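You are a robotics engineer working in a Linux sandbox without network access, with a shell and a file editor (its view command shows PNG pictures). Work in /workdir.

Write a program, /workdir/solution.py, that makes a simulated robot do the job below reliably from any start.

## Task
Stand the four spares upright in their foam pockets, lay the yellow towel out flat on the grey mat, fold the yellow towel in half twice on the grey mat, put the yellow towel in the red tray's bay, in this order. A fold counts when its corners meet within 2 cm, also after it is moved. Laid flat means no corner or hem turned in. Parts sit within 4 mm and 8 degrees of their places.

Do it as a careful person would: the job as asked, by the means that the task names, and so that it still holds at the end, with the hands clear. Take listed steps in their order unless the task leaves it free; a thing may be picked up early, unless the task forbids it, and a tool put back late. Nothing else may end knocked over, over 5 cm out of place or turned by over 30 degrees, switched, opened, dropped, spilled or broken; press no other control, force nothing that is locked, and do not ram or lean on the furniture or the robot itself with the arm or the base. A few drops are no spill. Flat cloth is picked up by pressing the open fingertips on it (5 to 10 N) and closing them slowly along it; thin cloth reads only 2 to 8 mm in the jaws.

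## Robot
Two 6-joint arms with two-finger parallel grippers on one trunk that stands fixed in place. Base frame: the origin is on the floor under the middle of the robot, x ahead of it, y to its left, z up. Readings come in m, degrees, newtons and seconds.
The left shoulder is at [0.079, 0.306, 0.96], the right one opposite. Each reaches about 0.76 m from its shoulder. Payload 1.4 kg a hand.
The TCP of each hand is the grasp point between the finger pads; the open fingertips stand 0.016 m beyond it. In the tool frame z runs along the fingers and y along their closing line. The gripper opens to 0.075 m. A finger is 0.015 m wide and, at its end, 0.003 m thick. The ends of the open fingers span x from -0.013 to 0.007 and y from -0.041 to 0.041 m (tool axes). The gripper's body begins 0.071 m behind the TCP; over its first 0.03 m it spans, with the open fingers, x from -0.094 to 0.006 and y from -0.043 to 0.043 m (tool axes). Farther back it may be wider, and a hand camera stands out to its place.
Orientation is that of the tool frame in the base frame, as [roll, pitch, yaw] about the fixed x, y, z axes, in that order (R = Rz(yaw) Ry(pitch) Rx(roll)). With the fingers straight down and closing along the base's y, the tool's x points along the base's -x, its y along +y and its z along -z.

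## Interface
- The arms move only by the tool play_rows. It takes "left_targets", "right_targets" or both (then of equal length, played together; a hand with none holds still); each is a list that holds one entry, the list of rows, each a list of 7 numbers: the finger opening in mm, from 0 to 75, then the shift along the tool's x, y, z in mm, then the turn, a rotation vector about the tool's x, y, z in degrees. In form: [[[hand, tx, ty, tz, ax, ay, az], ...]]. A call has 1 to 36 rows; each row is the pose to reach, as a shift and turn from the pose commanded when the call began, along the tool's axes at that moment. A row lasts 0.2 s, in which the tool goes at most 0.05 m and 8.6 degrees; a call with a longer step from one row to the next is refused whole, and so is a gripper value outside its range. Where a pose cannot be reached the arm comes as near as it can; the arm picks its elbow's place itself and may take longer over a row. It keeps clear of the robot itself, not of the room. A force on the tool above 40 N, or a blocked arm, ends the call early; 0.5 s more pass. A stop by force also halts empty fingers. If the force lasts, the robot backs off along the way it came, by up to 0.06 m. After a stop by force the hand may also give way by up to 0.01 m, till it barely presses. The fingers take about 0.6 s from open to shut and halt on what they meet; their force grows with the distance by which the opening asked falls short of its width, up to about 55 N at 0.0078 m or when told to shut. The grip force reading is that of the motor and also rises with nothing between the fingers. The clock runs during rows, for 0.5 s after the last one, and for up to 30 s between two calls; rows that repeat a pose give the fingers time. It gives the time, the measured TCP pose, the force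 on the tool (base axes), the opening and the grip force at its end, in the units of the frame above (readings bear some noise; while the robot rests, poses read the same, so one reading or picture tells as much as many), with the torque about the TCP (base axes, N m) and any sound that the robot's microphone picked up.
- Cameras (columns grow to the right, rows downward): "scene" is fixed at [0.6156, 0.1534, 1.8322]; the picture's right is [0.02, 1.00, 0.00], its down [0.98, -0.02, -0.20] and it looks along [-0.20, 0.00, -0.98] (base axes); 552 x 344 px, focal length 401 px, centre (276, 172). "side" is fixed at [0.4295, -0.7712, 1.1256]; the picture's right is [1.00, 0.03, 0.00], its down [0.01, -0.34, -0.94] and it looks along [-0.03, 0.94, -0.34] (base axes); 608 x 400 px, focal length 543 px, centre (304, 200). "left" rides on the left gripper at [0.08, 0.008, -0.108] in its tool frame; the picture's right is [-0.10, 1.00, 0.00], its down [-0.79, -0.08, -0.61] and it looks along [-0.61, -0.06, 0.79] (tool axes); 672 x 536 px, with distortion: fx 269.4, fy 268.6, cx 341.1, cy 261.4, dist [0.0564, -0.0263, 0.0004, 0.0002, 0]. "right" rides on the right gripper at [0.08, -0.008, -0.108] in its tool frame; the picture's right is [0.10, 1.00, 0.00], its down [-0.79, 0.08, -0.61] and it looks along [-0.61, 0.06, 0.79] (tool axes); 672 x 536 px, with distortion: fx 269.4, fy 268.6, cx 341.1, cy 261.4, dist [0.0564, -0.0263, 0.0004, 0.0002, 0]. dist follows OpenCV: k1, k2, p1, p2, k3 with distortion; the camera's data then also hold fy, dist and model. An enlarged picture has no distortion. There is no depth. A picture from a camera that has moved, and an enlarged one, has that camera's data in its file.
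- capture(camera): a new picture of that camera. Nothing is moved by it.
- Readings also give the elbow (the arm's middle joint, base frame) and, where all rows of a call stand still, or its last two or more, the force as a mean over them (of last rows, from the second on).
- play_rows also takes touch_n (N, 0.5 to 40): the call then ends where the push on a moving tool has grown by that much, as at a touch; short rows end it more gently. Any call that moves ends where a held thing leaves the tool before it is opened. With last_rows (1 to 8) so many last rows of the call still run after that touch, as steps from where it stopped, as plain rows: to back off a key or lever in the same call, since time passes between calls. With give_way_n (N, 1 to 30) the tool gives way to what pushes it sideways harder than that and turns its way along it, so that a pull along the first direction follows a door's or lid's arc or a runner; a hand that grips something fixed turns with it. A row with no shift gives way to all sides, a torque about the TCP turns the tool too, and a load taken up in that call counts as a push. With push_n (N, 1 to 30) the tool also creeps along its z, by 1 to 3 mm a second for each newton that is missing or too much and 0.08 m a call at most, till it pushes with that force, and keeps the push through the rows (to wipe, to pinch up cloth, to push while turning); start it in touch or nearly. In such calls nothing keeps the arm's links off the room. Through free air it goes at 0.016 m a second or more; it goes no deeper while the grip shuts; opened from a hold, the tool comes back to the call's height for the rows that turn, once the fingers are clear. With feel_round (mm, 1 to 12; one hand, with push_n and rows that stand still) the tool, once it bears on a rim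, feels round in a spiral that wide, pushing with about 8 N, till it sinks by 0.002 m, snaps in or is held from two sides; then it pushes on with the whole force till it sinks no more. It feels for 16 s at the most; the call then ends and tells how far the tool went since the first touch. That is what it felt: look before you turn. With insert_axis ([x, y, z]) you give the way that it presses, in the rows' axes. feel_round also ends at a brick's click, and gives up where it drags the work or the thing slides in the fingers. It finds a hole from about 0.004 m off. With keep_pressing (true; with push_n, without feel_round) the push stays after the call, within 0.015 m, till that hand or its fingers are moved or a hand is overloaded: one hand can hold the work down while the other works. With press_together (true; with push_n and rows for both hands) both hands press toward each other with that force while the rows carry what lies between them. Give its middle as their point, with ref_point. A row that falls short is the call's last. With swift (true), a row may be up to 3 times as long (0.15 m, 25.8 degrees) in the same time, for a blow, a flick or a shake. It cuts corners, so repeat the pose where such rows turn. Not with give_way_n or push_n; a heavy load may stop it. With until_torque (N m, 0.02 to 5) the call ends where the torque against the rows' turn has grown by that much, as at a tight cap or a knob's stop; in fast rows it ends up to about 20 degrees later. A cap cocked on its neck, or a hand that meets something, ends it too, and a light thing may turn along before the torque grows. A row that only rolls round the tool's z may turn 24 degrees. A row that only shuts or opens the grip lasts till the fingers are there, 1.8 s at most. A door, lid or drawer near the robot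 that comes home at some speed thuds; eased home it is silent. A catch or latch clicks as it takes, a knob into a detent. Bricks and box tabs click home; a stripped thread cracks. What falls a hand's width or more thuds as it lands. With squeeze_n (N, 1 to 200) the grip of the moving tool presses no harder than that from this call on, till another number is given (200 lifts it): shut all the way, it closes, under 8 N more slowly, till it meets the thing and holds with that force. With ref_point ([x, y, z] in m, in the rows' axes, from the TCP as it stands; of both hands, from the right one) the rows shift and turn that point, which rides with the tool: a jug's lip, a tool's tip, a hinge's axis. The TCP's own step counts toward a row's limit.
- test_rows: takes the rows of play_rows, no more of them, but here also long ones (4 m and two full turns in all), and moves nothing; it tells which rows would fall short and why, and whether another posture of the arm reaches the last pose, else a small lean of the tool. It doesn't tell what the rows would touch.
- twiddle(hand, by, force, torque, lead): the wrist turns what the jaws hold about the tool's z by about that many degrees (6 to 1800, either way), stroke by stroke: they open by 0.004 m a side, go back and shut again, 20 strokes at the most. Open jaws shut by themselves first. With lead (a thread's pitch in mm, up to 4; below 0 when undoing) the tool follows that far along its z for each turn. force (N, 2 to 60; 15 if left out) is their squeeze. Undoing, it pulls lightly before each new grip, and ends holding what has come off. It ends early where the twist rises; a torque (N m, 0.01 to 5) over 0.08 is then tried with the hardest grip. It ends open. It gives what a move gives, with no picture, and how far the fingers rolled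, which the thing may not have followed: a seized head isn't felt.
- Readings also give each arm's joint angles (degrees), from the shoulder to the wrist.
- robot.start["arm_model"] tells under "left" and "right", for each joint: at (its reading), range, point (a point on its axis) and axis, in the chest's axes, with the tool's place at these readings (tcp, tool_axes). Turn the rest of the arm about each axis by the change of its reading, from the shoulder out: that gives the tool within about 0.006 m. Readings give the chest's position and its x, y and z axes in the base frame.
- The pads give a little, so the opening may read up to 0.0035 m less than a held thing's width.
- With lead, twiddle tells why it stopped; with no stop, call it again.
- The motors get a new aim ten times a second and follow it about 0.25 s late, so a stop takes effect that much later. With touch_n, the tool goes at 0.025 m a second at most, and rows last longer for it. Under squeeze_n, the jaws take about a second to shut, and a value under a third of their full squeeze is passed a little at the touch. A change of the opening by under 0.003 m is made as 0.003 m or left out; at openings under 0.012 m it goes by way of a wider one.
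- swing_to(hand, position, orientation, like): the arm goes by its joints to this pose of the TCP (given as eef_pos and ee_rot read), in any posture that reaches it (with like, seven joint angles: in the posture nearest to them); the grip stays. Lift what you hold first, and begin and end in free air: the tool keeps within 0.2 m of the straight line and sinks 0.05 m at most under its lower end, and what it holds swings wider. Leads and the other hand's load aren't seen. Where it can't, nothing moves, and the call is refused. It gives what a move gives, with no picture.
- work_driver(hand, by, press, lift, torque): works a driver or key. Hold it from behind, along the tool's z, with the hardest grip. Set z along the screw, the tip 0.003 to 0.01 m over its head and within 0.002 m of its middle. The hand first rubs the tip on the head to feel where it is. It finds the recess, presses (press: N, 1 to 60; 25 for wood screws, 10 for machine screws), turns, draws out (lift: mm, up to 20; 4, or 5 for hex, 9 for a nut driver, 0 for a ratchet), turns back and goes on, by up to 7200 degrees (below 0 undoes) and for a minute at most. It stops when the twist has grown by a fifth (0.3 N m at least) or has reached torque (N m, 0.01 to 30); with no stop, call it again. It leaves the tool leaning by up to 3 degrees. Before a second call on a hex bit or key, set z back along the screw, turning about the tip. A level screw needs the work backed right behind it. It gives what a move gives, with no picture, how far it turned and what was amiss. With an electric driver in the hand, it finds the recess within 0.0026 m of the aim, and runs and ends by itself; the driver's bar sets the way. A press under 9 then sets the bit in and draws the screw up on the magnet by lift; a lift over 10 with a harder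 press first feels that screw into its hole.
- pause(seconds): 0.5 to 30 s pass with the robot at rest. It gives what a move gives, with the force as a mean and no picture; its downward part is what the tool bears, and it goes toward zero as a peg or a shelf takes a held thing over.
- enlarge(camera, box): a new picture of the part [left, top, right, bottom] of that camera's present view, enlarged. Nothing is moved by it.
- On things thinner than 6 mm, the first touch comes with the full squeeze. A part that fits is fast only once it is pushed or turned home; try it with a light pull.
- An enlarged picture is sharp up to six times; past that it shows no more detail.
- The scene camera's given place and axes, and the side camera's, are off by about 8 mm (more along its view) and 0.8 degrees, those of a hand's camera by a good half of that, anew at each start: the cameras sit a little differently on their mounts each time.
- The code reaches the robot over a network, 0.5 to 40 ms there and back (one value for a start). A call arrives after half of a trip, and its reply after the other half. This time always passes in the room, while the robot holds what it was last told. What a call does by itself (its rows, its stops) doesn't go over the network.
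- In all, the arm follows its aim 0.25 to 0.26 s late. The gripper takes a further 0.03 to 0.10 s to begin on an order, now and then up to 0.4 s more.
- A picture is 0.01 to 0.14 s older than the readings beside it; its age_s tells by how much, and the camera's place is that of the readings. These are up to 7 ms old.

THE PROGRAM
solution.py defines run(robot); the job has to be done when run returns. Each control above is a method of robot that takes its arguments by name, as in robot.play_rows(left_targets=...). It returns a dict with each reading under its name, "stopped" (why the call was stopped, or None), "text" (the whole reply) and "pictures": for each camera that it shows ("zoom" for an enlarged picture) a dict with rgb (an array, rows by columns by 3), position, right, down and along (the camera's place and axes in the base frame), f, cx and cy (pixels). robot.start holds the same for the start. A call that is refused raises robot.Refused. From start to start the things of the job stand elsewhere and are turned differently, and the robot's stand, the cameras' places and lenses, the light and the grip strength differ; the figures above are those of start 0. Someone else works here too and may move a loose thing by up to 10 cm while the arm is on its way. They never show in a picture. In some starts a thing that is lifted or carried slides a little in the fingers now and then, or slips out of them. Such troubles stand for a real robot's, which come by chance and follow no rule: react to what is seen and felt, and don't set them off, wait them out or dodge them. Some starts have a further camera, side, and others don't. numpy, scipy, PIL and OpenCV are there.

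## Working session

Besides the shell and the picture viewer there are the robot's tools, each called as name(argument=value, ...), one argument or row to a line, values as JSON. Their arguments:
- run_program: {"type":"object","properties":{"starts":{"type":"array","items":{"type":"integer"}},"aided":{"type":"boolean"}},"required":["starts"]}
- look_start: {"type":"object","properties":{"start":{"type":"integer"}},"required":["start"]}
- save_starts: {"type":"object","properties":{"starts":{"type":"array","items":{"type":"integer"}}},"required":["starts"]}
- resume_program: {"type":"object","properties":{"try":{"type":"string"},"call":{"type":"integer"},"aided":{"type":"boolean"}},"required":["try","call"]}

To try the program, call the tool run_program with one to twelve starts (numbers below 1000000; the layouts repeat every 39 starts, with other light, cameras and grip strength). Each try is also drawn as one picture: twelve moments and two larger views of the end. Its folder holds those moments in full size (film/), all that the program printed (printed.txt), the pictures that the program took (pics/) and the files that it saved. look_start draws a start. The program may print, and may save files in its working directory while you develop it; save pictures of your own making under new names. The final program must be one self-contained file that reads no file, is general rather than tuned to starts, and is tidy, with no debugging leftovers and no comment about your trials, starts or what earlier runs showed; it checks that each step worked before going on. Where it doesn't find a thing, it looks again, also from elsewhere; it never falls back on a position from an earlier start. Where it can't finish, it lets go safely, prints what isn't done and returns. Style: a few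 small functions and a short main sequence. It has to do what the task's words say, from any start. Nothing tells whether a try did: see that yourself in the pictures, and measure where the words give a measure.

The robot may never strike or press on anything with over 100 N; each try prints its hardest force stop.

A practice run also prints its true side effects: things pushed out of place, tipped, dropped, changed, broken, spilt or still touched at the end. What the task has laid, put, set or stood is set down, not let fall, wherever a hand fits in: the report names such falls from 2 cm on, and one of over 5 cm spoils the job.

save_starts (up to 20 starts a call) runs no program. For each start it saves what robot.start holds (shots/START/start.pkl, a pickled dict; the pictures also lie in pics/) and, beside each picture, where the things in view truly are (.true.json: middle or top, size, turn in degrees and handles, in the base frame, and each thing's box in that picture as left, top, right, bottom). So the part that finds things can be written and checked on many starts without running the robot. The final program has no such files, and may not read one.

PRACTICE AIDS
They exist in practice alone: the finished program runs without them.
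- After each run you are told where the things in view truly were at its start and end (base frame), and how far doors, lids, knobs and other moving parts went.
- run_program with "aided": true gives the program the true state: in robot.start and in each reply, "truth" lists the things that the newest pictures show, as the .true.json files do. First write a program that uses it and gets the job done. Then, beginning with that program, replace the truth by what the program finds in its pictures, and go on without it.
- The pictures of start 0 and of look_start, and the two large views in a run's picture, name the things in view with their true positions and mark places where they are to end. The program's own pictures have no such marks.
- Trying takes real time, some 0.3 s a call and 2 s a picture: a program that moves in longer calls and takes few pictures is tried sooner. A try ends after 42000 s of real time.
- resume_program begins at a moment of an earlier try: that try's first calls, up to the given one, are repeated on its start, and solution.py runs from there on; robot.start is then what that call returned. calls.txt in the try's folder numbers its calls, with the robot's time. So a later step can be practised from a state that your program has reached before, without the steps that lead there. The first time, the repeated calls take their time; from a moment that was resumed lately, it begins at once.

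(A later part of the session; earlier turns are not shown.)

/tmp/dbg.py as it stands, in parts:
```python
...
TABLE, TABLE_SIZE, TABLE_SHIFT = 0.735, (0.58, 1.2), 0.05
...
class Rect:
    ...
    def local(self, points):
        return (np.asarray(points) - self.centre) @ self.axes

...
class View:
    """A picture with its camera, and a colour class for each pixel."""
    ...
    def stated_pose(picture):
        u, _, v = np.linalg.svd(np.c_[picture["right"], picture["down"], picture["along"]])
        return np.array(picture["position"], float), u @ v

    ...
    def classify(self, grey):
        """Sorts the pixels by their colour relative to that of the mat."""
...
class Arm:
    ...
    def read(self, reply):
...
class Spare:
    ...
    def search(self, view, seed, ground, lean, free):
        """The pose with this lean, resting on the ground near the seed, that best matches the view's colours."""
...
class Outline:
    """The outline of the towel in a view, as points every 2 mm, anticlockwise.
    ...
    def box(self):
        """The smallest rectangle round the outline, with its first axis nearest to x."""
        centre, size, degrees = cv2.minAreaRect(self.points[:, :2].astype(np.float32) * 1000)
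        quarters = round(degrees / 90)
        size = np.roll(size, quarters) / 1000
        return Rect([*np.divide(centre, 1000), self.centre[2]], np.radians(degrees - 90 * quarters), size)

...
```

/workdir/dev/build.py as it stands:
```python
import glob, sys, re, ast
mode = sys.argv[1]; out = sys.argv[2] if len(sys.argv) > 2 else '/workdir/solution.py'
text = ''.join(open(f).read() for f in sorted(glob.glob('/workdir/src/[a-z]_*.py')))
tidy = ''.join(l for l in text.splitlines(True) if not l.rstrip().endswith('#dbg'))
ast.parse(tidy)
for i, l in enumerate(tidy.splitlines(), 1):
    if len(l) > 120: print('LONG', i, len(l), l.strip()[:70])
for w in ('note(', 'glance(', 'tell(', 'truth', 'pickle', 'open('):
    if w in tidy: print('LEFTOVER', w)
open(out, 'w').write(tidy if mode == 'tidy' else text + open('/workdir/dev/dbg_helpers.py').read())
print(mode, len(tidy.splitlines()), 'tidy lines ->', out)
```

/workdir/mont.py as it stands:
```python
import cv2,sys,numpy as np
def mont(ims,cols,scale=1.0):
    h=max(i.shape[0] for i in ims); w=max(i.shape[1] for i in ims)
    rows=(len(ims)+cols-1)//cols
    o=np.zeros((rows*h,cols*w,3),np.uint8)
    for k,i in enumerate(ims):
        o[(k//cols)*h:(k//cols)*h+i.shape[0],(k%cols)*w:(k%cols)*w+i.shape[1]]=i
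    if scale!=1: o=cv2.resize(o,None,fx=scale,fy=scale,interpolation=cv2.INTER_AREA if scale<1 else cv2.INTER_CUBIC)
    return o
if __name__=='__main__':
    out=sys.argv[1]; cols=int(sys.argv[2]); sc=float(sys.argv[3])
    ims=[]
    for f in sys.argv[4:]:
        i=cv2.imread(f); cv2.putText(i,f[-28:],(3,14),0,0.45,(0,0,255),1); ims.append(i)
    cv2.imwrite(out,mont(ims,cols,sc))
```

View /workdir/v/a.png

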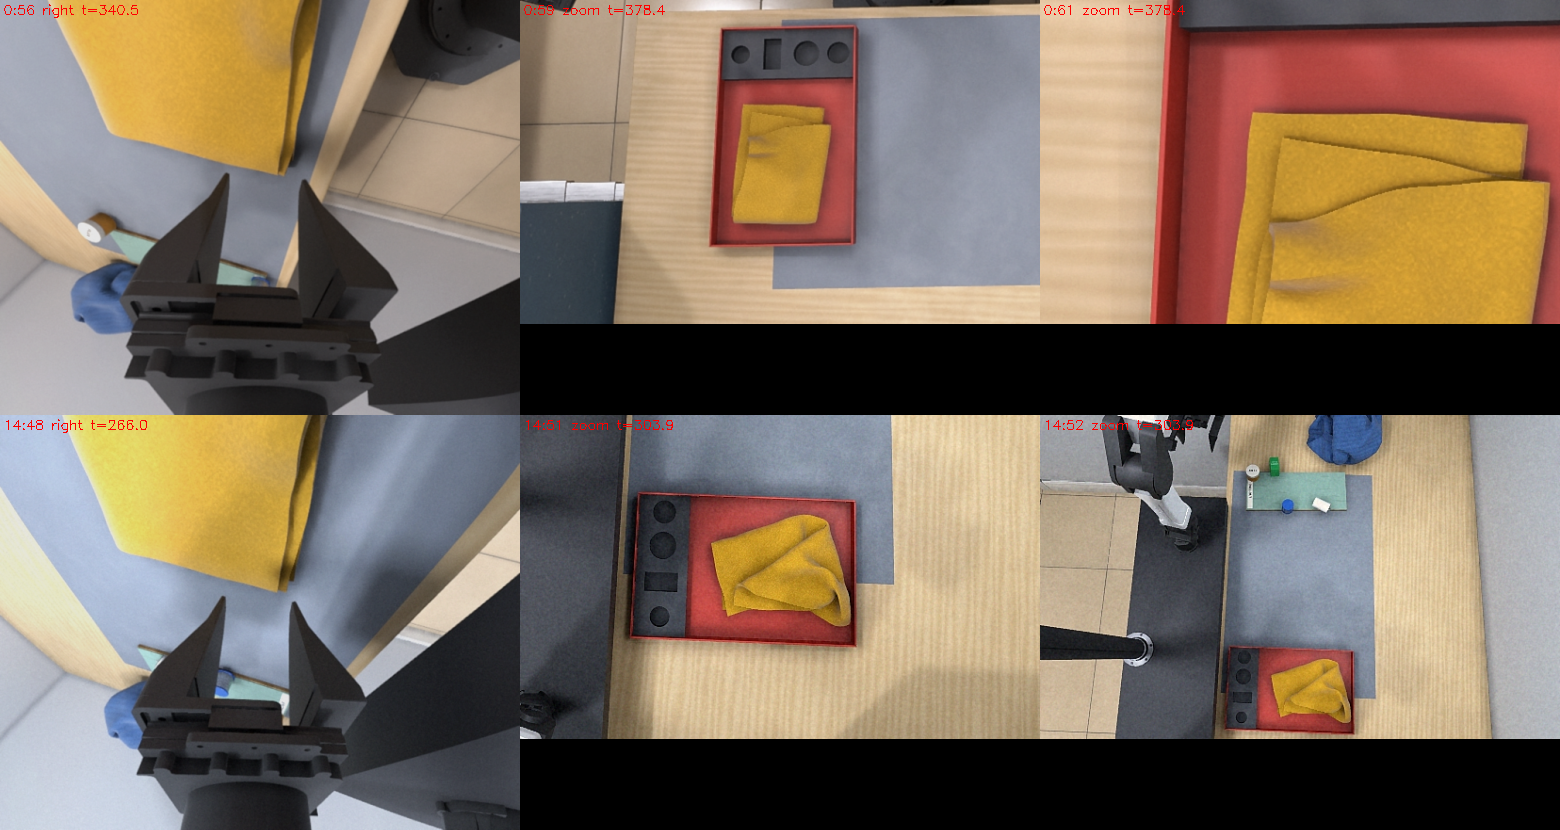

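```bash
cd /workdir; cat > dev/t72.py <<'E'
import sys,cv2,numpy as np
sys.path[:0]=['/workdir']
from mont import mont
ims=[]
for k,a,b in ((0,206,210),(1,161,164),(12,215,218),(13,163,166),(14,160,163),(2,161,164)):
    d=f'runs/034_start{k}/pics'; ims.append(cv2.resize(cv2.imread(f'{d}/{a}_left.png'),(476,392)))
    im=cv2.imread(f'{d}/{b}_zoom.png'); m=np.all([im[...,0]<0.45*im[...,1],im[...,1]>0.6*im[...,2],im[...,2]>80],0)
    m=cv2.morphologyEx(m.astype(np.uint8),cv2.MORPH_OPEN,np.ones((7,7))); ys,xs=np.nonzero(m); cy,cx=int(np.median(ys)),int(np.median(xs))
    c=im[max(0,cy-70):cy+70,cx-60:cx+110]; ims.append(cv2.resize(c,(476,392),interpolation=cv2.INTER_CUBIC))
print(im.shape)
cv2.imwrite('v/a.png',mont(ims,4))
E
python dev/t72.py
```

```text
numpy/_core/fromnumeric.py:3860: RuntimeWarning: Mean of empty slice.
  return _methods._mean(a, axis=axis, dtype=dtype,
numpy/_core/_methods.py:144: RuntimeWarning: invalid value encountered in scalar divide
  ret = ret.dtype.type(ret / rcount)
Traceback (most recent call last):
  File "/workdir/dev/t72.py", line 8, in <module>
    m=cv2.morphologyEx(m.astype(np.uint8),cv2.MORPH_OPEN,np.ones((7,7))); ys,xs=np.nonzero(m); cy,cx=int(np.median(ys)),int(np.median(xs))
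                                                                                                     ~~~^^^^^^^^^^^^^^^
ValueError: cannot convert float NaN to integer
```

View /workdir/v/a.png

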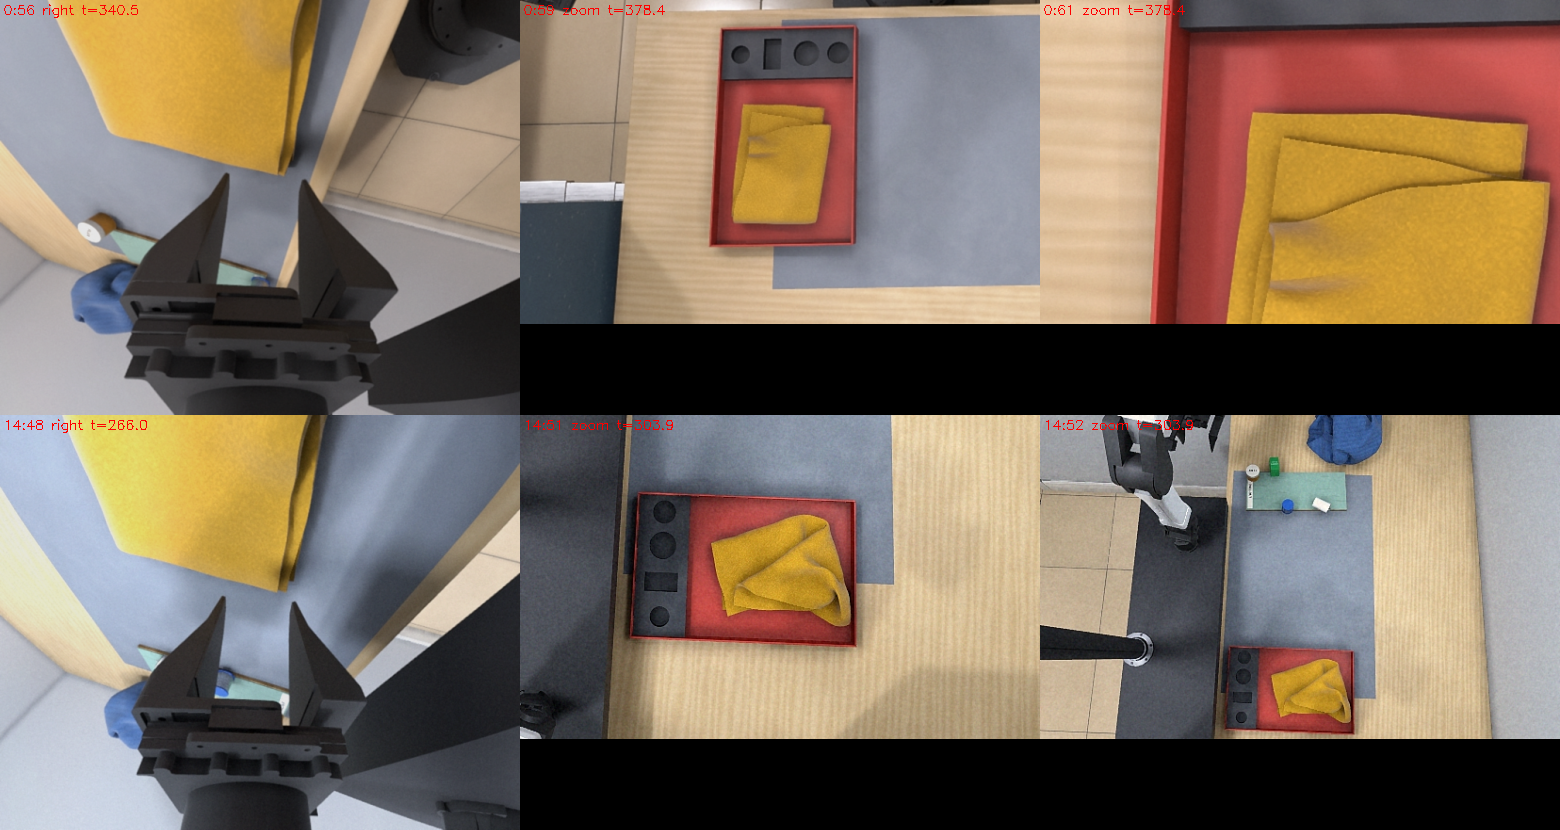

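```bash
cd /workdir; sed -i 's/im\[...,0\]<0.45\*im\[...,1\]/im[...,0]<0.58*im[...,1]/' dev/t72.py; python dev/t72.py
```

```text
numpy/_core/fromnumeric.py:3860: RuntimeWarning: Mean of empty slice.
  return _methods._mean(a, axis=axis, dtype=dtype,
numpy/_core/_methods.py:144: RuntimeWarning: invalid value encountered in scalar divide
  ret = ret.dtype.type(ret / rcount)
Traceback (most recent call last):
  File "/workdir/dev/t72.py", line 8, in <module>
    m=cv2.morphologyEx(m.astype(np.uint8),cv2.MORPH_OPEN,np.ones((7,7))); ys,xs=np.nonzero(m); cy,cx=int(np.median(ys)),int(np.median(xs))
                                                                                                     ~~~^^^^^^^^^^^^^^^
ValueError: cannot convert float NaN to integer
```

```bash
cd /workdir; cat > dev/t72.py <<'E'
import sys,cv2,numpy as np
sys.path[:0]=['/workdir']
from mont import mont
ims=[]
for k,a,b in ((0,206,210),(1,161,164),(12,215,218),(13,163,166),(14,160,163),(2,161,164)):
    d=f'runs/034_start{k}/pics'; ims.append(cv2.resize(cv2.imread(f'{d}/{a}_left.png'),(476,392)))
    im=cv2.imread(f'{d}/{b}_zoom.png'); f=cv2.blur(im.astype(np.float32),(25,25)); y=np.minimum(f[...,1],f[...,2])-f[...,0]
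    cy,cx=np.unravel_index(y.argmax(),y.shape); print(im.shape,cy,cx,y.max()); s=im.shape[1]/552
    c=im[max(0,int(cy-55*s)):int(cy+55*s),max(0,int(cx-55*s)):int(cx+78*s)]; ims.append(cv2.resize(c,(476,392),interpolation=cv2.INTER_CUBIC))
cv2.imwrite('v/a.png',mont(ims,4))
E
python dev/t72.py
```

```text
(344, 552, 3) 179 330 105.81441
(344, 552, 3) 220 290 127.61441
(344, 552, 3) 215 272 108.215996
(344, 552, 3) 180 285 114.1728
(344, 552, 3) 140 300 45.3152
(344, 552, 3) 199 313 99.97279
```

View /workdir/v/a.png

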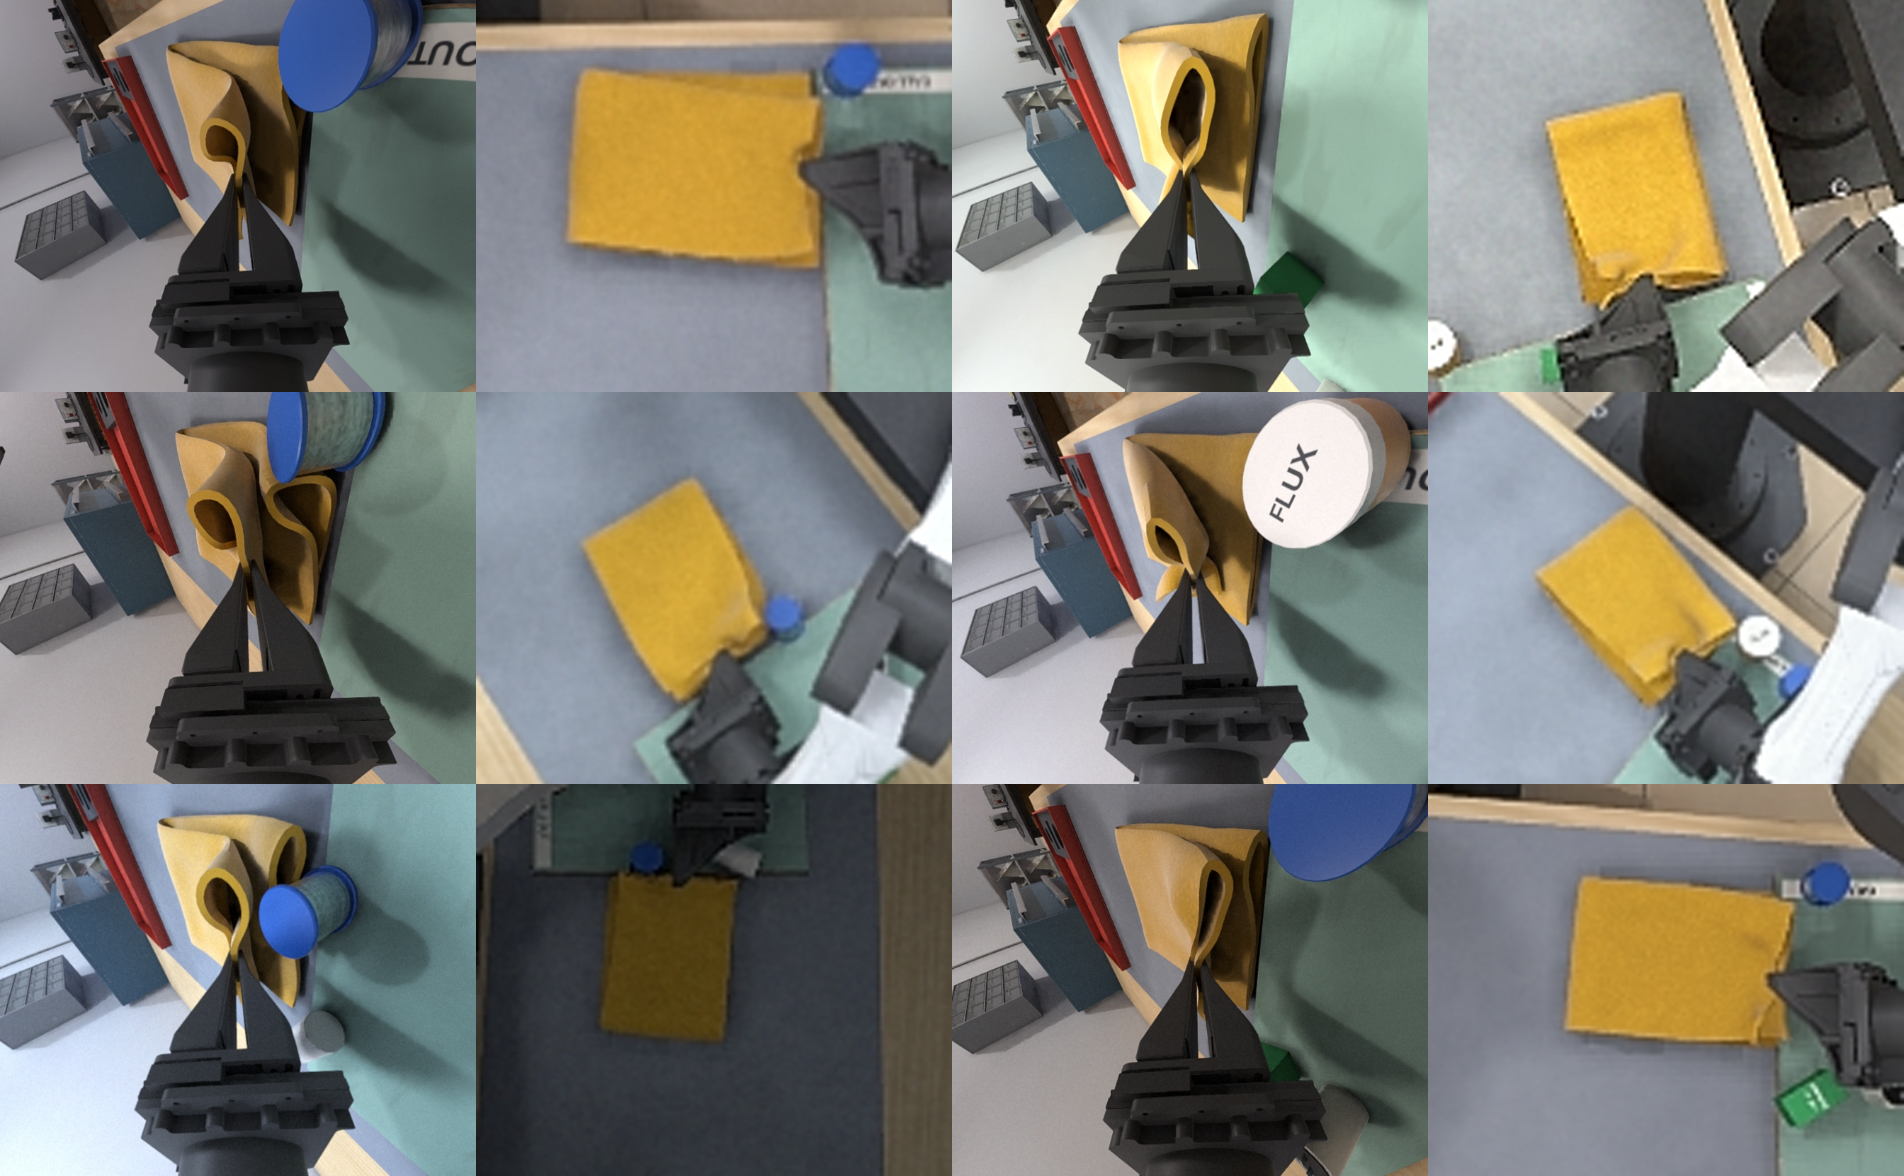

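```bash
cd /workdir; cat dev/lib.py | head -40; cat > dev/t73.py <<'E'
# fold 2: what the scene camera shows at "placed" against the final corner offsets
import sys,re,glob,json,ast,cv2,pickle,numpy as np
exec(open('/tmp/dbg.py').read())
def load(f):
    k=pickle.load(open(f,'rb')); return k,View(k['picture'],k['pose']).classify(k['grey'])
def png(f,k,ref):
    j=json.load(open(f[:-3]+'json')); rgb=cv2.imread(f)[...,::-1]
    pic=dict(rgb=rgb,**{n:j[n] for n in ('position','right','down','along','f','cx','cy')})
    pose=ref.pose[0],ref.pose[1]@View.stated_pose(ref.picture)[1].T@View.stated_pose(pic)[1]
    return View(pic,pose).classify(k['grey'])
rows=[]
for d in sorted(sum([glob.glob(f'runs/{r}_*') for r in sys.argv[1:]],[])):
    L=open(d+'/log.txt').read().split('\n'); pics=sorted(glob.glob(d+'/pics/*.png')); 
    # pictures in order of taking: views (kept) and glances
    seq=[l for l in L if l.startswith(('   view','GLANCE'))]; pics=[p for p in pics if not p.split('/')[-1].startswith('000') and 'scene' not in p]
    if len(seq)!=len(pics): print(d,'count',len(seq),len(pics)); 
    idx={}; n=0
    for i,l in enumerate(L):
        if l.startswith(('   view','GLANCE')): idx[i]=n; n+=1
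    for i,l in enumerate(L):
        if not l.startswith('STEP fold_across'): continue
        j=next(k for k in range(i+1,len(L)+1) if k==len(L) or L[k].startswith('STEP')); blk=list(range(i,j))
        get=lambda p:[k for k in blk if L[k].startswith(p)]
        if not get('GLANCE placed') or not get('GLANCE arched') or not get('TOWEL'): continue
        t0=[k for k in range(i) if L[k].startswith('TOWEL')][-1]
        C0=np.array(ast.literal_eval(re.search(r'(\[\[.*?\]\])',L[t0])[1]),float); C1=np.array(ast.literal_eval(re.search(r'(\[\[.*?\]\])',L[get('TOWEL')[0]])[1]),float)
        k,v=load(f"{d}/v{int(L[t0].split()[1]):03d}_zoom.pkl"); o=Outline(v); box=o.box()
        lefts=np.argsort(C0[:,1])[2:]; rights=np.argsort(C0[:,1])[:2]
        A,B=sorted(lefts,key=lambda q:C0[q,2]); D,Cc=sorted(rights,key=lambda q:C0[q,2])
        off=((C1[[Cc,D]].mean(0)-C1[[A,B]].mean(0))@box.axes)[:2]; cd=((C1[Cc]-C1[D])@box.axes)[:2]
        out=[]
        for tag,h in (('arched',0.02),('placed',0.012)):
            try: w=png(pics[idx[get('GLANCE '+tag)[0]]],k,v); o1=Outline(w,TABLE+h)
            except Exception as e: out+=[np.nan]*4; continue
            P0,P1=box.local(o.points),box.local(o1.points); end=P0[:,1].max()
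            def ext(P): q=P[(P[:,1]<end-0.03)&(P[:,1]>end-0.07)][:,0]; return np.array([q.min(),q.max()])
            mid=P1[np.abs(P1[:,0])<0.04][:,1]; fold=np.median(mid[mid<end-0.1])
            dn,df=(ext(P1)-ext(P0))*1000; out+=[dn,df,dn+df,1000*(2*fold-P0[:,1].min()-end)]
        e=[L[q] for q in blk if L[q].startswith('   t=')]; g=get('   grip')[0]; ec=np.array(re.search(r'e=\[(.*?)\]',L[g-1])[1].split(),float)
        sh=re.search(r'shove ([\d.]+)',' '.join(L[q] for q in blk)); 
        print(d[5:].ljust(12),'final',off.round(),'C-D',cd.round(),'arched',np.round(out[:4]),'placed',np.round(out[4:]),'e close',ec,'shove',sh and sh[1])
        rows.append([*off,*cd,*out,*ec])
np.save('/tmp/rows.npy',rows)
E
python dev/build.py debug /tmp/dbg.py; python dev/t73.py 034 030 027 2>&1 | tail -50
```

```text
import sys,glob,json,re,pickle; sys.path[:0]=['/workdir/dev','/workdir']
for _f in sorted(glob.glob(__import__('os').environ.get('SRC','/workdir/src')+'/[a-z]_*.py')): exec(compile(open(_f).read(),_f,'exec'))
from mont import mont
from vis0 import load,truth
np.set_printoptions(precision=4,suppress=True,linewidth=200)
def note(*a): pass
PAL={GREY:(128,128,128),DARK:(30,30,30),WHITE:(255,255,255),WOOD:(130,180,220),RED:(0,0,255),PALE:(150,200,120),YELLOW:(0,220,255),GREEN:(0,160,0),BLUE:(255,60,0),NAVY:(120,40,0),AMBER:(0,130,255)}
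def paint(v):
    im=np.zeros(v.rgb.shape,np.uint8)
    for k,c in PAL.items(): im[v.classes==k]=c
    return im
def bgr(v): return v.rgb[...,::-1].astype(np.uint8).copy()
def dots(im,uv,c=(255,0,255),r=1,s=1):
    for u in np.asarray(uv).reshape(-1,2): cv2.circle(im,(int(((u[0]+.5)*s-.5)*16),int(((u[1]+.5)*s-.5)*16)),int(16*r),c,-1,cv2.LINE_AA,4)
    return im
class Obj: pass
def old_grey(f,B):
    d=f.rsplit('/',1)[0]; tag=f.split('_')[-1][:-4]
    if tag=='near': tag=glob.glob(f"{d}/v{int(f.split('/v')[-1][:3])-1:03d}_*")[0].split('_')[-1][:-4]
    k=pickle.load(open(sorted(glob.glob(f'{d}/v*_{tag}.pkl'))[0],'rb')); return View(k['picture'],k['pose']).find_grey(B.mat.centre,0.42)
def kept(f):
    k=pickle.load(open(f,'rb')); B=Bench.__new__(Bench); B.eye=k['bench']['eye']
    for n in ('mat','tray','board'): setattr(B,n,Rect(*k['bench'][n]))
    v=View(k['picture'],k['pose']); v.classify(k['grey'] if 'grey' in k else old_grey(f,B))
    return k,B,v
def gain(im): return np.clip(im*min(3,230/np.percentile(im,99)),0,255).astype(np.uint8)
def own_corners(k,B):
    M=np.array(k['truth']['grey mat']['top']); return B.mat.centre+(np.array(k['truth']['yellow towel']['own_corners'])-M)@B.mat.axes.T
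debug 2103 tidy lines -> /tmp/dbg.py
027_start40  final [ 5. -4.] C-D [1. 6.] arched [ 3. -1.  2.  7.] placed [ 1. -2. -1. 17.] e close [4.6 2.1 3.1] shove None
027_start41  final [ 7. -9.] C-D [12. 10.] arched [6. 2. 8. 7.] placed [ 3.  9. 12. 19.] e close [6.5 0.4 3.9] shove None
027_start42  final [ 6. -1.] C-D [13. 14.] arched [  3.   1.   4. -11.] placed [3. 5. 8. 2.] e close [7.5 0.9 3.1] shove None
027_start44  final [ 6. -2.] C-D [ 4. 12.] arched [  5.   4.   9. -14.] placed [4. 3. 6. 5.] e close [0.2 1.4 2.4] shove None
027_start48  final [ 3. 14.] C-D [17. 31.] arched [ 4.  5. 10. -3.] placed [ 2.  8. 10.  6.] e close [3.3 3.5 2. ] shove None
027_start49  final [3. 5.] C-D [16. 13.] arched [ 1. -4. -4. -6.] placed [-1. -3. -4. 20.] e close [2.8 4.4 1.8] shove None
027_start53  final [ 1. -8.] C-D [8. 8.] arched [  6.  -1.   5. -10.] placed [2. 1. 2. 5.] e close [ 6.6 -3.2  3.3] shove None
030_start14  final [ 2. -3.] C-D [ 3. 12.] arched [  2.  -2.  -0. -13.] placed [-0. -5. -5.  4.] e close [ 2.8 -1.2  2.2] shove None
030_start14  final [ 5. -2.] C-D [-2. 12.] arched [ -1.  10.  10. -15.] placed [-4.  7.  3.  6.] e close [0.5 1.5 1.4] shove None
030_start15  final [-2. -2.] C-D [ 8. 10.] arched [ 1. -1.  1. -3.] placed [-0. -1. -1.  4.] e close [2.6 7.1 3.1] shove None
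030_start20  final [10.  7.] C-D [-7.  8.] arched [3. 3. 7. 5.] placed [ 2.  6.  8. 29.] e close [-5.1  5.3  3. ] shove None
030_start25  final [ 8. -1.] C-D [ 4. 14.] arched [ 3.  1.  5. -8.] placed [-1.  3.  2.  9.] e close [ 13.5 -11.8   1.6] shove None
030_start8   final [ 2. -2.] C-D [ 2. 12.] arched [ 2. -2.  0. -6.] placed [-1. -1. -2. 12.] e close [3.5 5.4 2.1] shove None
034_start0   final [13. -3.] C-D [6. 5.] arched [ 6. 10. 16. -5.] placed [ 4. 11. 15. 16.] e close [-3.6  2.3  2.3] shove 0
034_start1   final [-10.  11.] C-D [-2. 24.] arched [ 9. -0.  9. 11.] placed [ 3. -1.  2. 27.] e close [-1.2 11.7  6.4] shove 0
034_start12  final [ 7. -9.] C-D [-8. 15.] arched [17.  8. 24.  9.] placed [ 4.  7. 11. 17.] e close [-5.7  8.8  2.9] shove 0
034_start13  final [-8. -6.] C-D [ 2. 17.] arched [ 7.  1.  8. 18.] placed [ 2.  1.  2. 34.] e close [2.3 7.2 2.4] shove 0
034_start14  final [ 9. -6.] C-D [ 4. 10.] arched [  2.   4.   5. -15.] placed [-2.  5.  3.  3.] e close [2.8 5.7 6.5] shove 0
034_start2   final [-2.  4.] C-D [-4. 21.] arched [ 1. -1.  0. -3.] placed [-0.  1.  1. 15.] e close [-0.   0.1  2.1] shove 0
```

```bash
cd /workdir; grep -n "0\.0[0-9]* \* left + 0" dev/src_02[678]/k_folds.py dev/src_031/k_folds.py; for r in 027_start40 030_start14 031_start29; do grep -h "goal = at_height(end" runs/$r/solution.py; grep -h "middle + (SIDE" runs/$r/solution.py;  grep -h "zip(HANDS, (-0" runs/$r/solution.py; done; sed -n '/STEP fold_away/,/STEP spread/p' runs/034_start31/log.txt | cut -c1-230 | head -60; grep -E "^FOLD left start|^TOWEL" runs/031_start28/log.txt | cut -c1-100 | tail -20
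```

```text
dev/src_031/k_folds.py:67:    goal = at_height(end, TABLE) - 0.02 * left + 0.004 * ahead
    goal = at_height(end, TABLE) - 0.02 * left + 0.004 * ahead
        goal = middle + (SIDE[hand] * (span / 2 + 0.002) + 0.005) * left - short * ahead
    for hand, short in zip(HANDS, (-0.004, 0.0115)):
STEP fold_away 201.2
pinch left [-193, 182, 0] [0.9999 0.0139 0.    ] 0.0 True 0.0195 pitch 0 lean 6
pinch right [-191, -164, 0] [0.9999 0.0139 0.    ] 0.0 True 0.0155 pitch 0 lean 8
   t=207.5 left p=[0.3475 0.169  0.7958] e=[-3.  -0.7 -0.7] r=[-0.   0.2 -0.2] tilt=6 F=[ 0.  -0.1  0.9] w=0.0268 g=0.0 dq=[ 0.3 -0.2  0.4 -0.  -0.1  0.1]
   t=207.5 right p=[ 0.3466 -0.1789  0.7955] e=[-3.1 -2.1 -1. ] r=[-0.3  0.4 -0.1] tilt=7 F=[ 1.6 -0.5  1.9] w=0.0228 g=0.1 dq=[-0.  -0.1  0.4  0.2  0.   0.1]
   look left 111 d [-0.2 -0.1  0.3] [-0.   0.  -0.1] sd [0.7 0.8 1.3]
   view 35 left
   hem 0.0 0.5
   look right 112 d [-0.  -0.1  0. ] [-0.  0. -0.] sd [0.3 0.3 0.5]
   view 36 right
   hem 0.5 0.49
   t=209.3 left p=[0.347  0.1697 0.7505] e=[-3.6  0.  -2. ] r=[ 0.3  0.5 -0.1] tilt=6 F=[-0.5 -0.6  3.4] w=0.0268 g=0.0 dq=[ 0.3  0.3  0.2  0.2 -0.   0.2]
   t=209.3 right p=[ 0.3488 -0.1778  0.7516] e=[-1.3 -1.  -0.9] r=[-0.2  0.3 -0.1] tilt=7 F=[0.8 0.8 1.1] w=0.0228 g=0.0 dq=[-0.   0.1  0.1  0.1 -0.   0. ]
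   t=210.8 left p=[0.3492 0.1713 0.7375] e=[-1.4  1.6  1. ] r=[ 0.4  0.  -0.1] tilt=6 F=[-1.  -1.4  2.7] w=0.0268 g=0.1 dq=[ 0.1 -0.3  0.2  0.3  0.3 -0. ]
   t=210.8 right p=[ 0.3499 -0.1771  0.739 ] e=[-0.3 -0.3  2.5] r=[-0.3 -0.2 -0. ] tilt=8 F=[-0.8  0.1  4.6] w=0.0228 g=0.1 dq=[ 0.2 -0.5  0.1  0.4  0.4  0.2]
   t=213.8 left p=[0.3608 0.1754 0.7388] e=[-0.   5.6  2.6] r=[1.4 0.2 0.5] tilt=6 F=[-2.9  1.8 11.4] w=0.0028 g=25.8 dq=[-0.3 -0.1 -0.5  1.5  1.   0.1]
   t=213.8 right p=[ 0.3538 -0.1742  0.7399] e=[-4.7  2.5  3.8] r=[-0.1  1.5  0.1] tilt=6 F=[-4.7  0.6 14.4] w=0.005 g=35.6 dq=[ 0.4 -0.4 -0.9  2.6 -0.7  0.4]
   grip 214.5 [(0.0028, 26.7), (0.005, 35.8)] None
GLANCE closed 214.5 [[70, 200, 14], [-177, 205, 10], [-183, -178, 5], [82, -169, 13]] {'left': ([-176, 188, 4], 0.0028), 'right': ([-183, -161, 5], 0.005)}
   t=216.5 left p=[0.3735 0.1728 0.7697] e=[ 0.7 -2.8  1. ] r=[-0.  -0.1 -0.4] tilt=7 F=[-1.  -1.2 -2.2] w=0.0028 g=25.4 dq=[ 0.3  0.1 -0.4  0.3 -0.  -0.1]
   t=216.5 right p=[ 0.3687 -0.1725  0.7724] e=[2.9 1.5 2.5] r=[ 0.4 -0.1  0.2] tilt=8 F=[-0.5  0.7 -1.3] w=0.0028 g=23.1 dq=[-0.2 -0.1 -0.6  0.5 -0.4 -0.4]
   held [(0.0028, 25.4), (0.0028, 23.1)]
   t=219.1 left p=[0.2657 0.1736 0.8766] e=[ 2.2 -2.9  1.6] r=[-0.9 -0.9 -0.1] tilt=1 F=[ 2.5 -0.8 -0.3] w=0.0028 g=25.1 dq=[ 0.1 -0.6  0.1 -0.8 -0.1  0. ]
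   t=219.1 right p=[ 0.2671 -0.167   0.8778] e=[3.6 1.8 2.8] r=[ 0.9 -1.3  0.1] tilt=2 F=[ 2.8  1.2 -0.3] w=0.0028 g=23.3 dq=[-0.1 -1.   0.1 -0.7  0.2 -0.3]
   view 37 zoom
GLANCE drawn 219.1 [[-75, 197, 13], [-272, 200, 146], [-270, -169, 140], [-77, -170, 13]] {'left': ([-271, 186, 142], 0.0028), 'right': ([-270, -154, 143], 0.0028)}
FOLD left start [-191, 195, 3] end [-77, 196, 3] b [-73, 195, 0] w 0.0028
FOLD right start [-189, -178, 3] end [-80, -166, 3] b [-91, -155, 0] w 0.0028
   t=222.6 left p=[0.415  0.1787 0.8054] e=[ 3.1 -3.4 -0.1] r=[-0.5 -0.9 -0. ] tilt=22 F=[-5.2  0.9 -0.5] w=0.0026 g=25.4 dq=[ 0.2 -0.2 -0.  -0.8 -0.2  0.1]
   t=222.6 right p=[ 0.4333 -0.1649  0.772 ] e=[4.  2.5 1.8] r=[ 0.4 -0.9  0. ] tilt=24 F=[-6.2 -1.3  0.8] w=0.0028 g=22.8 dq=[ 0.1 -0.2 -0.5 -0.3 -0.1  0.1]
GLANCE arched 222.6 [[-75, 198, 13], [-119, 207, 74], [-103, -166, 36], [-79, -170, 13]] {'left': ([-122, 192, 70], 0.0026), 'right': ([-104, -152, 37], 0.0028)}
   look left 101 d [1.2 0.1 0.3] [ 0.1 -0.1  0.3] sd [1.3 0.4 1.1]
   view 38 left
   look right 63 d [ 1.9 -0.7  0.6] [ 0.1 -0.3 -0.2] sd [0.9 0.3 0.7]
   view 39 right
   t=225.4 left p=[0.4584 0.1804 0.7536] e=[-5.3 -1.3  7.6] r=[0.  1.  0.3] tilt=22 F=[-7.6  1.6  1.8] w=0.0026 g=25.6 dq=[ 0.2 -0.7 -0.1  1.7 -0.5  0.4]
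   t=225.4 right p=[ 0.4449 -0.1665  0.7515] e=[-0.8  1.   5.6] r=[-0.1  0.2 -0.2] tilt=24 F=[-6.4 -0.9  2.3] w=0.0028 g=22.6 dq=[ 0.1 -0.4 -0.5  1.  -0.1  0.3]
   t=226.2 left p=[0.4573 0.1811 0.7528] e=[-6.3 -0.7  6.8] r=[0.1 1.4 0.1] tilt=22 F=[-6.4  0.8  4.7] w=0.0026 g=25.3 dq=[ 0.2 -0.4 -0.3  2.  -0.4  0.2]
   t=226.2 right p=[ 0.4438 -0.1671  0.7509] e=[-2.   0.4  4.9] r=[-0.2  0.6 -0.1] tilt=25 F=[-0.4  1.2  4.3] w=0.0028 g=22.9 dq=[ 0.1 -0.2 -0.6  1.3 -0.1  0.2]
GLANCE placed 226.2 [[-71, 198, 11], [-78, 208, 21], [-93, -168, 14], [-80, -171, 14]] {'left': ([-80, 194, 18], 0.0026), 'right': ([-93, -154, 16], 0.0028)}
   lean [np.float64(22.0), np.float64(24.0)]
   grip 227.2 [(0.0154, 0.1), (0.0158, 0.1)] None
   t=228.0 left p=[0.4628 0.183  0.7548] e=[-1.6  1.6 -2.8] r=[-0.1  0.4 -0.1] tilt=20 F=[ 7.1 -1.9 -1.9] w=0.0156 g=0.1 dq=[-0.2  0.1  0.6 -0.3 -0.1 -0.3]
   t=228.0 right p=[ 0.4493 -0.1692  0.7514] e=[-0.9  0.5 -0.7] r=[-0. -0. -0.] tilt=23 F=[-0.4 -0.2 -1.5] w=0.0158 g=0.1 dq=[ 0.1 -0.1  0.5 -0.3 -0.   0.1]
   t=230.0 left p=[0.4927 0.1827 0.8069] e=[-2.3  1.5 -0.4] r=[ 0.2  0.4 -0.2] tilt=13 F=[ 2.2 -1.  -0.7] w=0.0296 g=0.1 dq=[-0.  -0.2  0.6  0.1  0.1 -0.2]
   t=230.0 right p=[ 0.485  -0.1708  0.8019] e=[ 1.4 -0.8  1.4] r=[ 0.1 -0.2  0.1] tilt=15 F=[-2.  -0.2 -1.8] w=0.0298 g=0.0 dq=[-0.2 -0.  -0.3  0.2 -0.  -0.3]
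GLANCE let go 230.0 [[-57, 195, 13], [-62, 195, 20], [-88, -170, 12], [-79, -174, 10]] {}
   t=235.4 left p=[0.2101 0.4582 0.9834] e=[-1.6 -1.3  3.4] r=[ 0.3 -0.3 -0.6] tilt=0 F=[2.3 1.6 1.8] w=0.0296 g=0.0 dq=[ 0.  -0.8 -0.1  0.5 -0.  -0.6]
   t=235.4 right p=[ 0.2724 -0.3573  0.9827] e=[-0.3 -0.8  2.7] r=[ 0.  -0.5  0.3] tilt=1 F=[ 3.  -0.1  2.2] w=0.0298 g=0.0 dq=[-0.2 -0.5 -0.3  0.2 -0.1 -0.6]
   view 40 zoom
TOWEL 40 235.4 box [141. 380.] at [-141.   16.] yaw -3.2 area 0.496 TRUE [[-57, 195, 13], [-62, 195, 20], [-88, -170, 12], [-79, -174, 10]] open 0.51 d01,12,23,30,02,13=[5, 366, 10, 370, 367, 370]
   view 41 zoom
folded? [-0.2 -0.8] 0.943
   view 42 zoom
MISFIT 42 2 true 5 seen 5 with covered 18 [[-64, 195, 14], [-60, 196, 6], [-60, 196, 6], [-59, 195, 6], [-77, 196, 3]]
flat? [0.1408 0.3802] -3.2 0.496 0.0127 [0.6, 1.0, 1.1, 1.1] [0.3956 0.0029 0.738 ]
SPREAD fold_away 42 [5, 10] {}
STEP spread_towel 235.4
TOWEL 151 561.5 box [136. 388.] at [-12.  12.] yaw 3.9 area 0.450
TOWEL 154 595.9 box [212. 285.] at [-84.  56.] yaw -22.3 area 0.481
TOWEL 156 630.0 box [195. 471.] at [-90. -12.] yaw 2.3 area 0.496
TOWEL 157 636.5 box [232. 439.] at [-82. -24.] yaw -3.7 area 0.555
TOWEL 159 683.8 box [276. 378.] at [-67. -14.] yaw 3.2 area 0.992
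FOLD left start [-212, 164, 3] end [-76, 184, 3] b [-72, 184, 0] w 0.0024
TOWEL 166 723.1 box [141. 383.] at [-105.   29.] yaw -13.7 area 0.486
TOWEL 171 751.0 box [140. 385.] at [-105.   23.] yaw -13.1 area 0.490
FOLD left start [-143, -164, 3] end [-56, 205, 3] b [-56, 185, 0] w 0.0046 shove 0
TOWEL 177 784.4 box [147. 196.] at [-45. 133.] yaw -15.3 area 0.262
TOWEL 181 814.0 box [208. 287.] at [-100.   74.] yaw -12.8 area 0.399
TOWEL 183 856.0 box [160. 302.] at [-130.   30.] yaw 0.3 area 0.283
TOWEL 186 892.8 box [179. 274.] at [-64.  55.] yaw -33.6 area 0.381
TOWEL 188 908.0 box [179. 277.] at [-62.  63.] yaw -38.4 area 0.382
TOWEL 190 941.2 box [213. 457.] at [-89.  -3.] yaw 1.6 area 0.532
TOWEL 191 948.0 box [240. 444.] at [-77.  13.] yaw 3.8 area 0.571
TOWEL 193 985.6 box [282. 377.] at [-59.   3.] yaw 1.3 area 1.007
TOWEL 197 1004.5 box [282. 377.] at [-59.   3.] yaw 1.3 area 1.007
TOWEL 201 1023.5 box [282. 377.] at [-59.   3.] yaw 1.3 area 1.007
TOWEL 205 1042.1 box [282. 378.] at [-59.   3.] yaw 1.2 area 1.006
```

```bash
cd /workdir; python dev/t46.py 027 030 034 | grep -E "fold1|end " | cut -c1-130; ls runs/031_start29; sed -n 1,40p runs/031_start29/printed.txt | cut -c1-600
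```

```text
027_start39 482.7 fold1 B-A [2. 7.] C-D [23. 17.] yaw -4
027_start40 471.3 fold1 B-A [-5.  8.] C-D [-4.  3.] yaw -2
     fold_a end     B,C,D [[-5, 7], [3, 2], [2, -4]]             z [ 3 10 13 19] spread 13 A moved [-2.  4.]
     turn_b end     B,C,D [[-6, 7], [3, 3], [5, -5]]             z [ 3 10 14 19] spread 16 
     stow   end     B,C,D [[-3, -3], [8, 11], [6, 9]]            z [ 7 12 37 44] spread 18 
027_start41 386.0 fold1 B-A [-0.  4.] C-D [4. 3.] yaw -1
     fold_a end     B,C,D [[0, 3], [13, -3], [1, -13]]           z [ 3 12 17 23] spread 16 A moved [-1.  4.]
027_start42 464.2 fold1 B-A [1. 7.] C-D [6. 4.] yaw -2
     fold_a end     B,C,D [[1, 4], [13, 8], [0, -6]]             z [ 3 10 15 23] spread 19 A moved [-2. -1.]
027_start44 398.6 fold1 B-A [-1.  5.] C-D [2. 1.] yaw -2
     fold_a end     B,C,D [[-1, 2], [7, 5], [3, -7]]             z [ 3 10 16 21] spread 13 A moved [-0.  3.]
     turn_b end     B,C,D [[-1, 2], [7, 5], [5, -6]]             z [ 3  9 15 21] spread 11 
     stow   end     B,C,D [[0, 4], [11, 6], [9, 1]]              z [ 7 12 16 23] spread 13 
027_start48 443.9 fold1 B-A [-2.  8.] C-D [7. 6.] yaw 2
     fold_a end     B,C,D [[-2, 5], [10, 33], [-6, 1]]           z [ 3  7 15 37] spread 35 A moved [-1. -9.]
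027_start49 370.9 fold1 B-A [-6.  7.] C-D [2. 3.] yaw -2
     fold_a end     B,C,D [[-5, 5], [9, 14], [-7, 1]]            z [ 3  9 12 22] spread 21 A moved [-7. -2.]
027_start53 540.6 fold1 B-A [-0.  9.] C-D [-1.  1.] yaw -1
     fold_a end     B,C,D [[-2, 8], [4, 0], [-4, -8]]            z [ 3 10 18 23] spread 16 A moved [1. 8.]
     turn_b end     B,C,D [[-3, 7], [5, 0], [-2, -8]]            z [ 3 10 16 22] spread 15 
     stow   end     B,C,D [[-7, 13], [0, 10], [-6, 6]]           z [ 7 13 20 26] spread 15 
027_start58 461.7 fold1 B-A [8. 5.] C-D [3. 2.] yaw -5
030_start11 421.8 fold1 B-A [-9. 13.] C-D [ 3. 11.] yaw -2
030_start11 674.8 fold1 B-A [-2.  8.] C-D [-3.  4.] yaw 1
030_start14 267.3 fold1 B-A [-2.  6.] C-D [-1.  9.] yaw -1
     fold_a end     B,C,D [[-2, 5], [2, 5], [-1, -7]]            z [ 3  8 15 24] spread 12 A moved [-4.  8.]
030_start14 596.2 fold1 B-A [-3.  7.] C-D [-2.  7.] yaw 0
     fold_a end     B,C,D [[-2, 5], [3, 6], [5, -6]]             z [ 5 12 17 21] spread 13 A moved [-5.  6.]
030_start15 475.2 fold1 B-A [-6.  7.] C-D [-4. 10.] yaw -1
     fold_a end     B,C,D [[-7, 6], [-2, 6], [-10, -4]]          z [ 5 12 18 31] spread 13 A moved [-1.  2.]
     turn_b end     B,C,D [[-5, 6], [0, 6], [-6, 0]]             z [ 4  9 15 22] spread 8 
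     stow   end     B,C,D [[-6, 18], [2, 20], [-1, 16]]          z [ 7  7 12 25] spread 20 
030_start18 390.5 fold1 B-A [-1.  2.] C-D [24. 16.] yaw 0
030_start20 309.1 fold1 B-A [-1.  4.] C-D [-2.  8.] yaw -1
     fold_a end     B,C,D [[-2, 3], [5, 13], [12, 5]]            z [ 3  9 14 15] spread 14 A moved [ 0. -4.]
     turn_b end     B,C,D [[-5, 4], [4, 14], [15, 6]]            z [ 4  6 12 15] spread 20 
     stow   end     B,C,D [[-2, 6], [-1, 24], [17, 17]]          z [ 7 12 12 16] spread 24 
030_start24 474.6 fold1 B-A [-13.  13.] C-D [5. 8.] yaw -2
030_start25 165.9 fold1 B-A [-63.  98.] C-D [78.  2.] yaw -37
030_start25 357.3 fold1 B-A [-2.  5.] C-D [1. 7.] yaw -2
     fold_a end     B,C,D [[-3, 3], [8, 7], [4, -7]]             z [ 3  8 13 25] spread 15 A moved [-6.  3.]
     turn_b end     B,C,D [[-2, 4], [9, 9], [5, -4]]             z [ 3  8 12 22] spread 14 
     stow   end     B,C,D [[-2, 2], [10, 16], [9, 9]]            z [ 7 12 11 25] spread 19 
030_start25 690.0 fold1 B-A [-6. 12.] C-D [-2.  9.] yaw -1
030_start46 614.0 fold1 B-A [-6.  4.] C-D [-2. 11.] yaw -2
     fold_a end     B,C,D [[-5, 4], [-1, -362], [2, -374]]       z [ 5 11 18  3] spread 378 A moved [0. 0.]
     fold_a end     B,C,D [[-5, 4], [0, -361], [3, -373]]        z [ 5 11 18  3] spread 377 A moved [0. 0.]
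     fold_a end     B,C,D [[-5, 4], [0, -361], [4, -372]]        z [ 5 11 18  3] spread 376 A moved [0. 0.]
030_start8 364.8 fold1 B-A [1. 4.] C-D [-3.  7.] yaw -1
     fold_a end     B,C,D [[1, 5], [3, 6], [1, -6]]              z [ 4 10 16 24] spread 12 A moved [-2.  3.]
     turn_b end     B,C,D [[1, 4], [4, 5], [4, -5]]              z [ 3  9 15 21] spread 10 
     stow   end     B,C,D [[-2, 4], [2, 17], [0, 15]]            z [ 7 12 17 23] spread 17 
034_start0 246.8 fold1 B-A [5. 6.] C-D [3. 6.] yaw -3
     fold_a end     B,C,D [[5, 6], [18, 3], [12, -2]]            z [ 3 11 14 20] spread 18 A moved [-0.  5.]
     turn_b end     B,C,D [[4, 5], [19, 2], [15, -4]]            z [ 3 10 14 20] spread 19 
     stow   end     B,C,D [[1, 45], [-16, 58], [-12, 58]]        z [31 18 13  7] spread 60 
034_start1 160.2 fold1 B-A [-3.  8.] C-D [-8.  5.] yaw 0
     fold_a end     B,C,D [[-2, 5], [-12, 26], [-10, 2]]         z [ 3  9 15 32] spread 29 A moved [-1.  1.]
034_start12 250.6 fold1 B-A [-1.  7.] C-D [-6. -0.] yaw -3
     fold_a end     B,C,D [[-3, 5], [2, 1], [10, -14]]           z [ 3 11 15 17] spread 22 A moved [-0.  6.]
034_start13 159.5 fold1 B-A [-3.  5.] C-D [-3.  1.] yaw -2
     fold_a end     B,C,D [[-2, 5], [-8, 5], [-11, -12]]         z [ 5 11 21 35] spread 19 A moved [2. 3.]
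034_start14 171.3 fold1 B-A [3. 7.] C-D [-1.  6.] yaw -2
     fold_a end     B,C,D [[3, 7], [12, 2], [8, -8]]             z [ 3  9 15 23] spread 16 A moved [-2.  5.]
     turn_b end     B,C,D [[2, 6], [13, 2], [11, -6]]            z [ 3  9 14 20] spread 15 
     stow   end     B,C,D [[3, 121], [-16, 129], [-7, 138]]      z [12 21 13  7] spread 138 
034_start2 178.8 fold1 B-A [0. 7.] C-D [-2.  5.] yaw 1
     fold_a end     B,C,D [[0, 5], [-4, 17], [0, -4]]            z [ 3 12 17 34] spread 21 A moved [1. 4.]
034_start31 201.2 fold1 B-A [-5. -0.] C-D [-9.  3.] yaw -3
calls.txt
film
film.png
log.txt
pics
printed.txt
solution.py
v001_left.pkl
v002_right.pkl
v003_left.pkl
v004_right.pkl
v005_left.pkl
v006_right.pkl
v007_zoom.pkl
v008_zoom.pkl
v009_zoom.pkl
v010_zoom.pkl
v011_zoom.pkl
v012_zoom.pkl
v013_zoom.pkl
v014_zoom.pkl
v015_zoom.pkl
v016_zoom.pkl
v017_left.pkl
v018_near.pkl
v019_left.pkl
v020_near.pkl
v021_left.pkl
v022_near.pkl
v023_left.pkl
v024_near.pkl
v025_right.pkl
v026_near.pkl
v027_right.pkl
v028_near.pkl
v029_right.pkl
v030_near.pkl
v031_right.pkl
v032_near.pkl
v033_left.pkl
v034_near.pkl
v035_left.pkl
v036_near.pkl
v037_left.pkl
v038_near.pkl
v039_left.pkl
v040_near.pkl
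v041_right.pkl
v042_near.pkl
v043_right.pkl
v044_near.pkl
v045_right.pkl
v046_near.pkl
v047_right.pkl
v048_near.pkl
v049_left.pkl
v050_near.pkl
v051_left.pkl
v052_near.pkl
v053_left.pkl
v054_near.pkl
v055_left.pkl
v056_near.pkl
v057_right.pkl
v058_near.pkl
v059_right.pkl
v060_near.pkl
v061_right.pkl
v062_near.pkl
v063_right.pkl
v064_near.pkl
v065_left.pkl
v066_near.pkl
v067_left.pkl
v068_near.pkl
v069_left.pkl
v070_near.pkl
v071_left.pkl
v072_near.pkl
v073_left.pkl
v074_near.pkl
v075_left.pkl
v076_near.pkl
v077_left.pkl
v078_near.pkl
v079_left.pkl
v080_near.pkl
v081_right.pkl
v082_near.pkl
v083_right.pkl
v084_near.pkl
v085_right.pkl
v086_near.pkl
v087_right.pkl
v088_near.pkl
v089_zoom.pkl
v090_zoom.pkl
v091_zoom.pkl
v092_zoom.pkl
v093_right.pkl
v094_zoom.pkl
v095_left.pkl
v096_zoom.pkl
v097_zoom.pkl
v098_right.pkl
v099_zoom.pkl
v100_zoom.pkl
v101_left.pkl
v102_right.pkl
v103_zoom.pkl
v104_zoom.pkl
v105_left.pkl
v106_right.pkl
v107_zoom.pkl
v108_left.pkl
v109_right.pkl
v110_zoom.pkl
v111_zoom.pkl
v112_zoom.pkl
v113_zoom.pkl
v114_left.pkl
v115_left.pkl
v116_zoom.pkl
v117_zoom.pkl
v118_zoom.pkl
v119_zoom.pkl
v120_zoom.pkl
v121_zoom.pkl
v122_right.pkl
v123_zoom.pkl
v124_zoom.pkl
v125_zoom.pkl
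v126_zoom.pkl
v127_zoom.pkl
v128_zoom.pkl
v129_zoom.pkl
```

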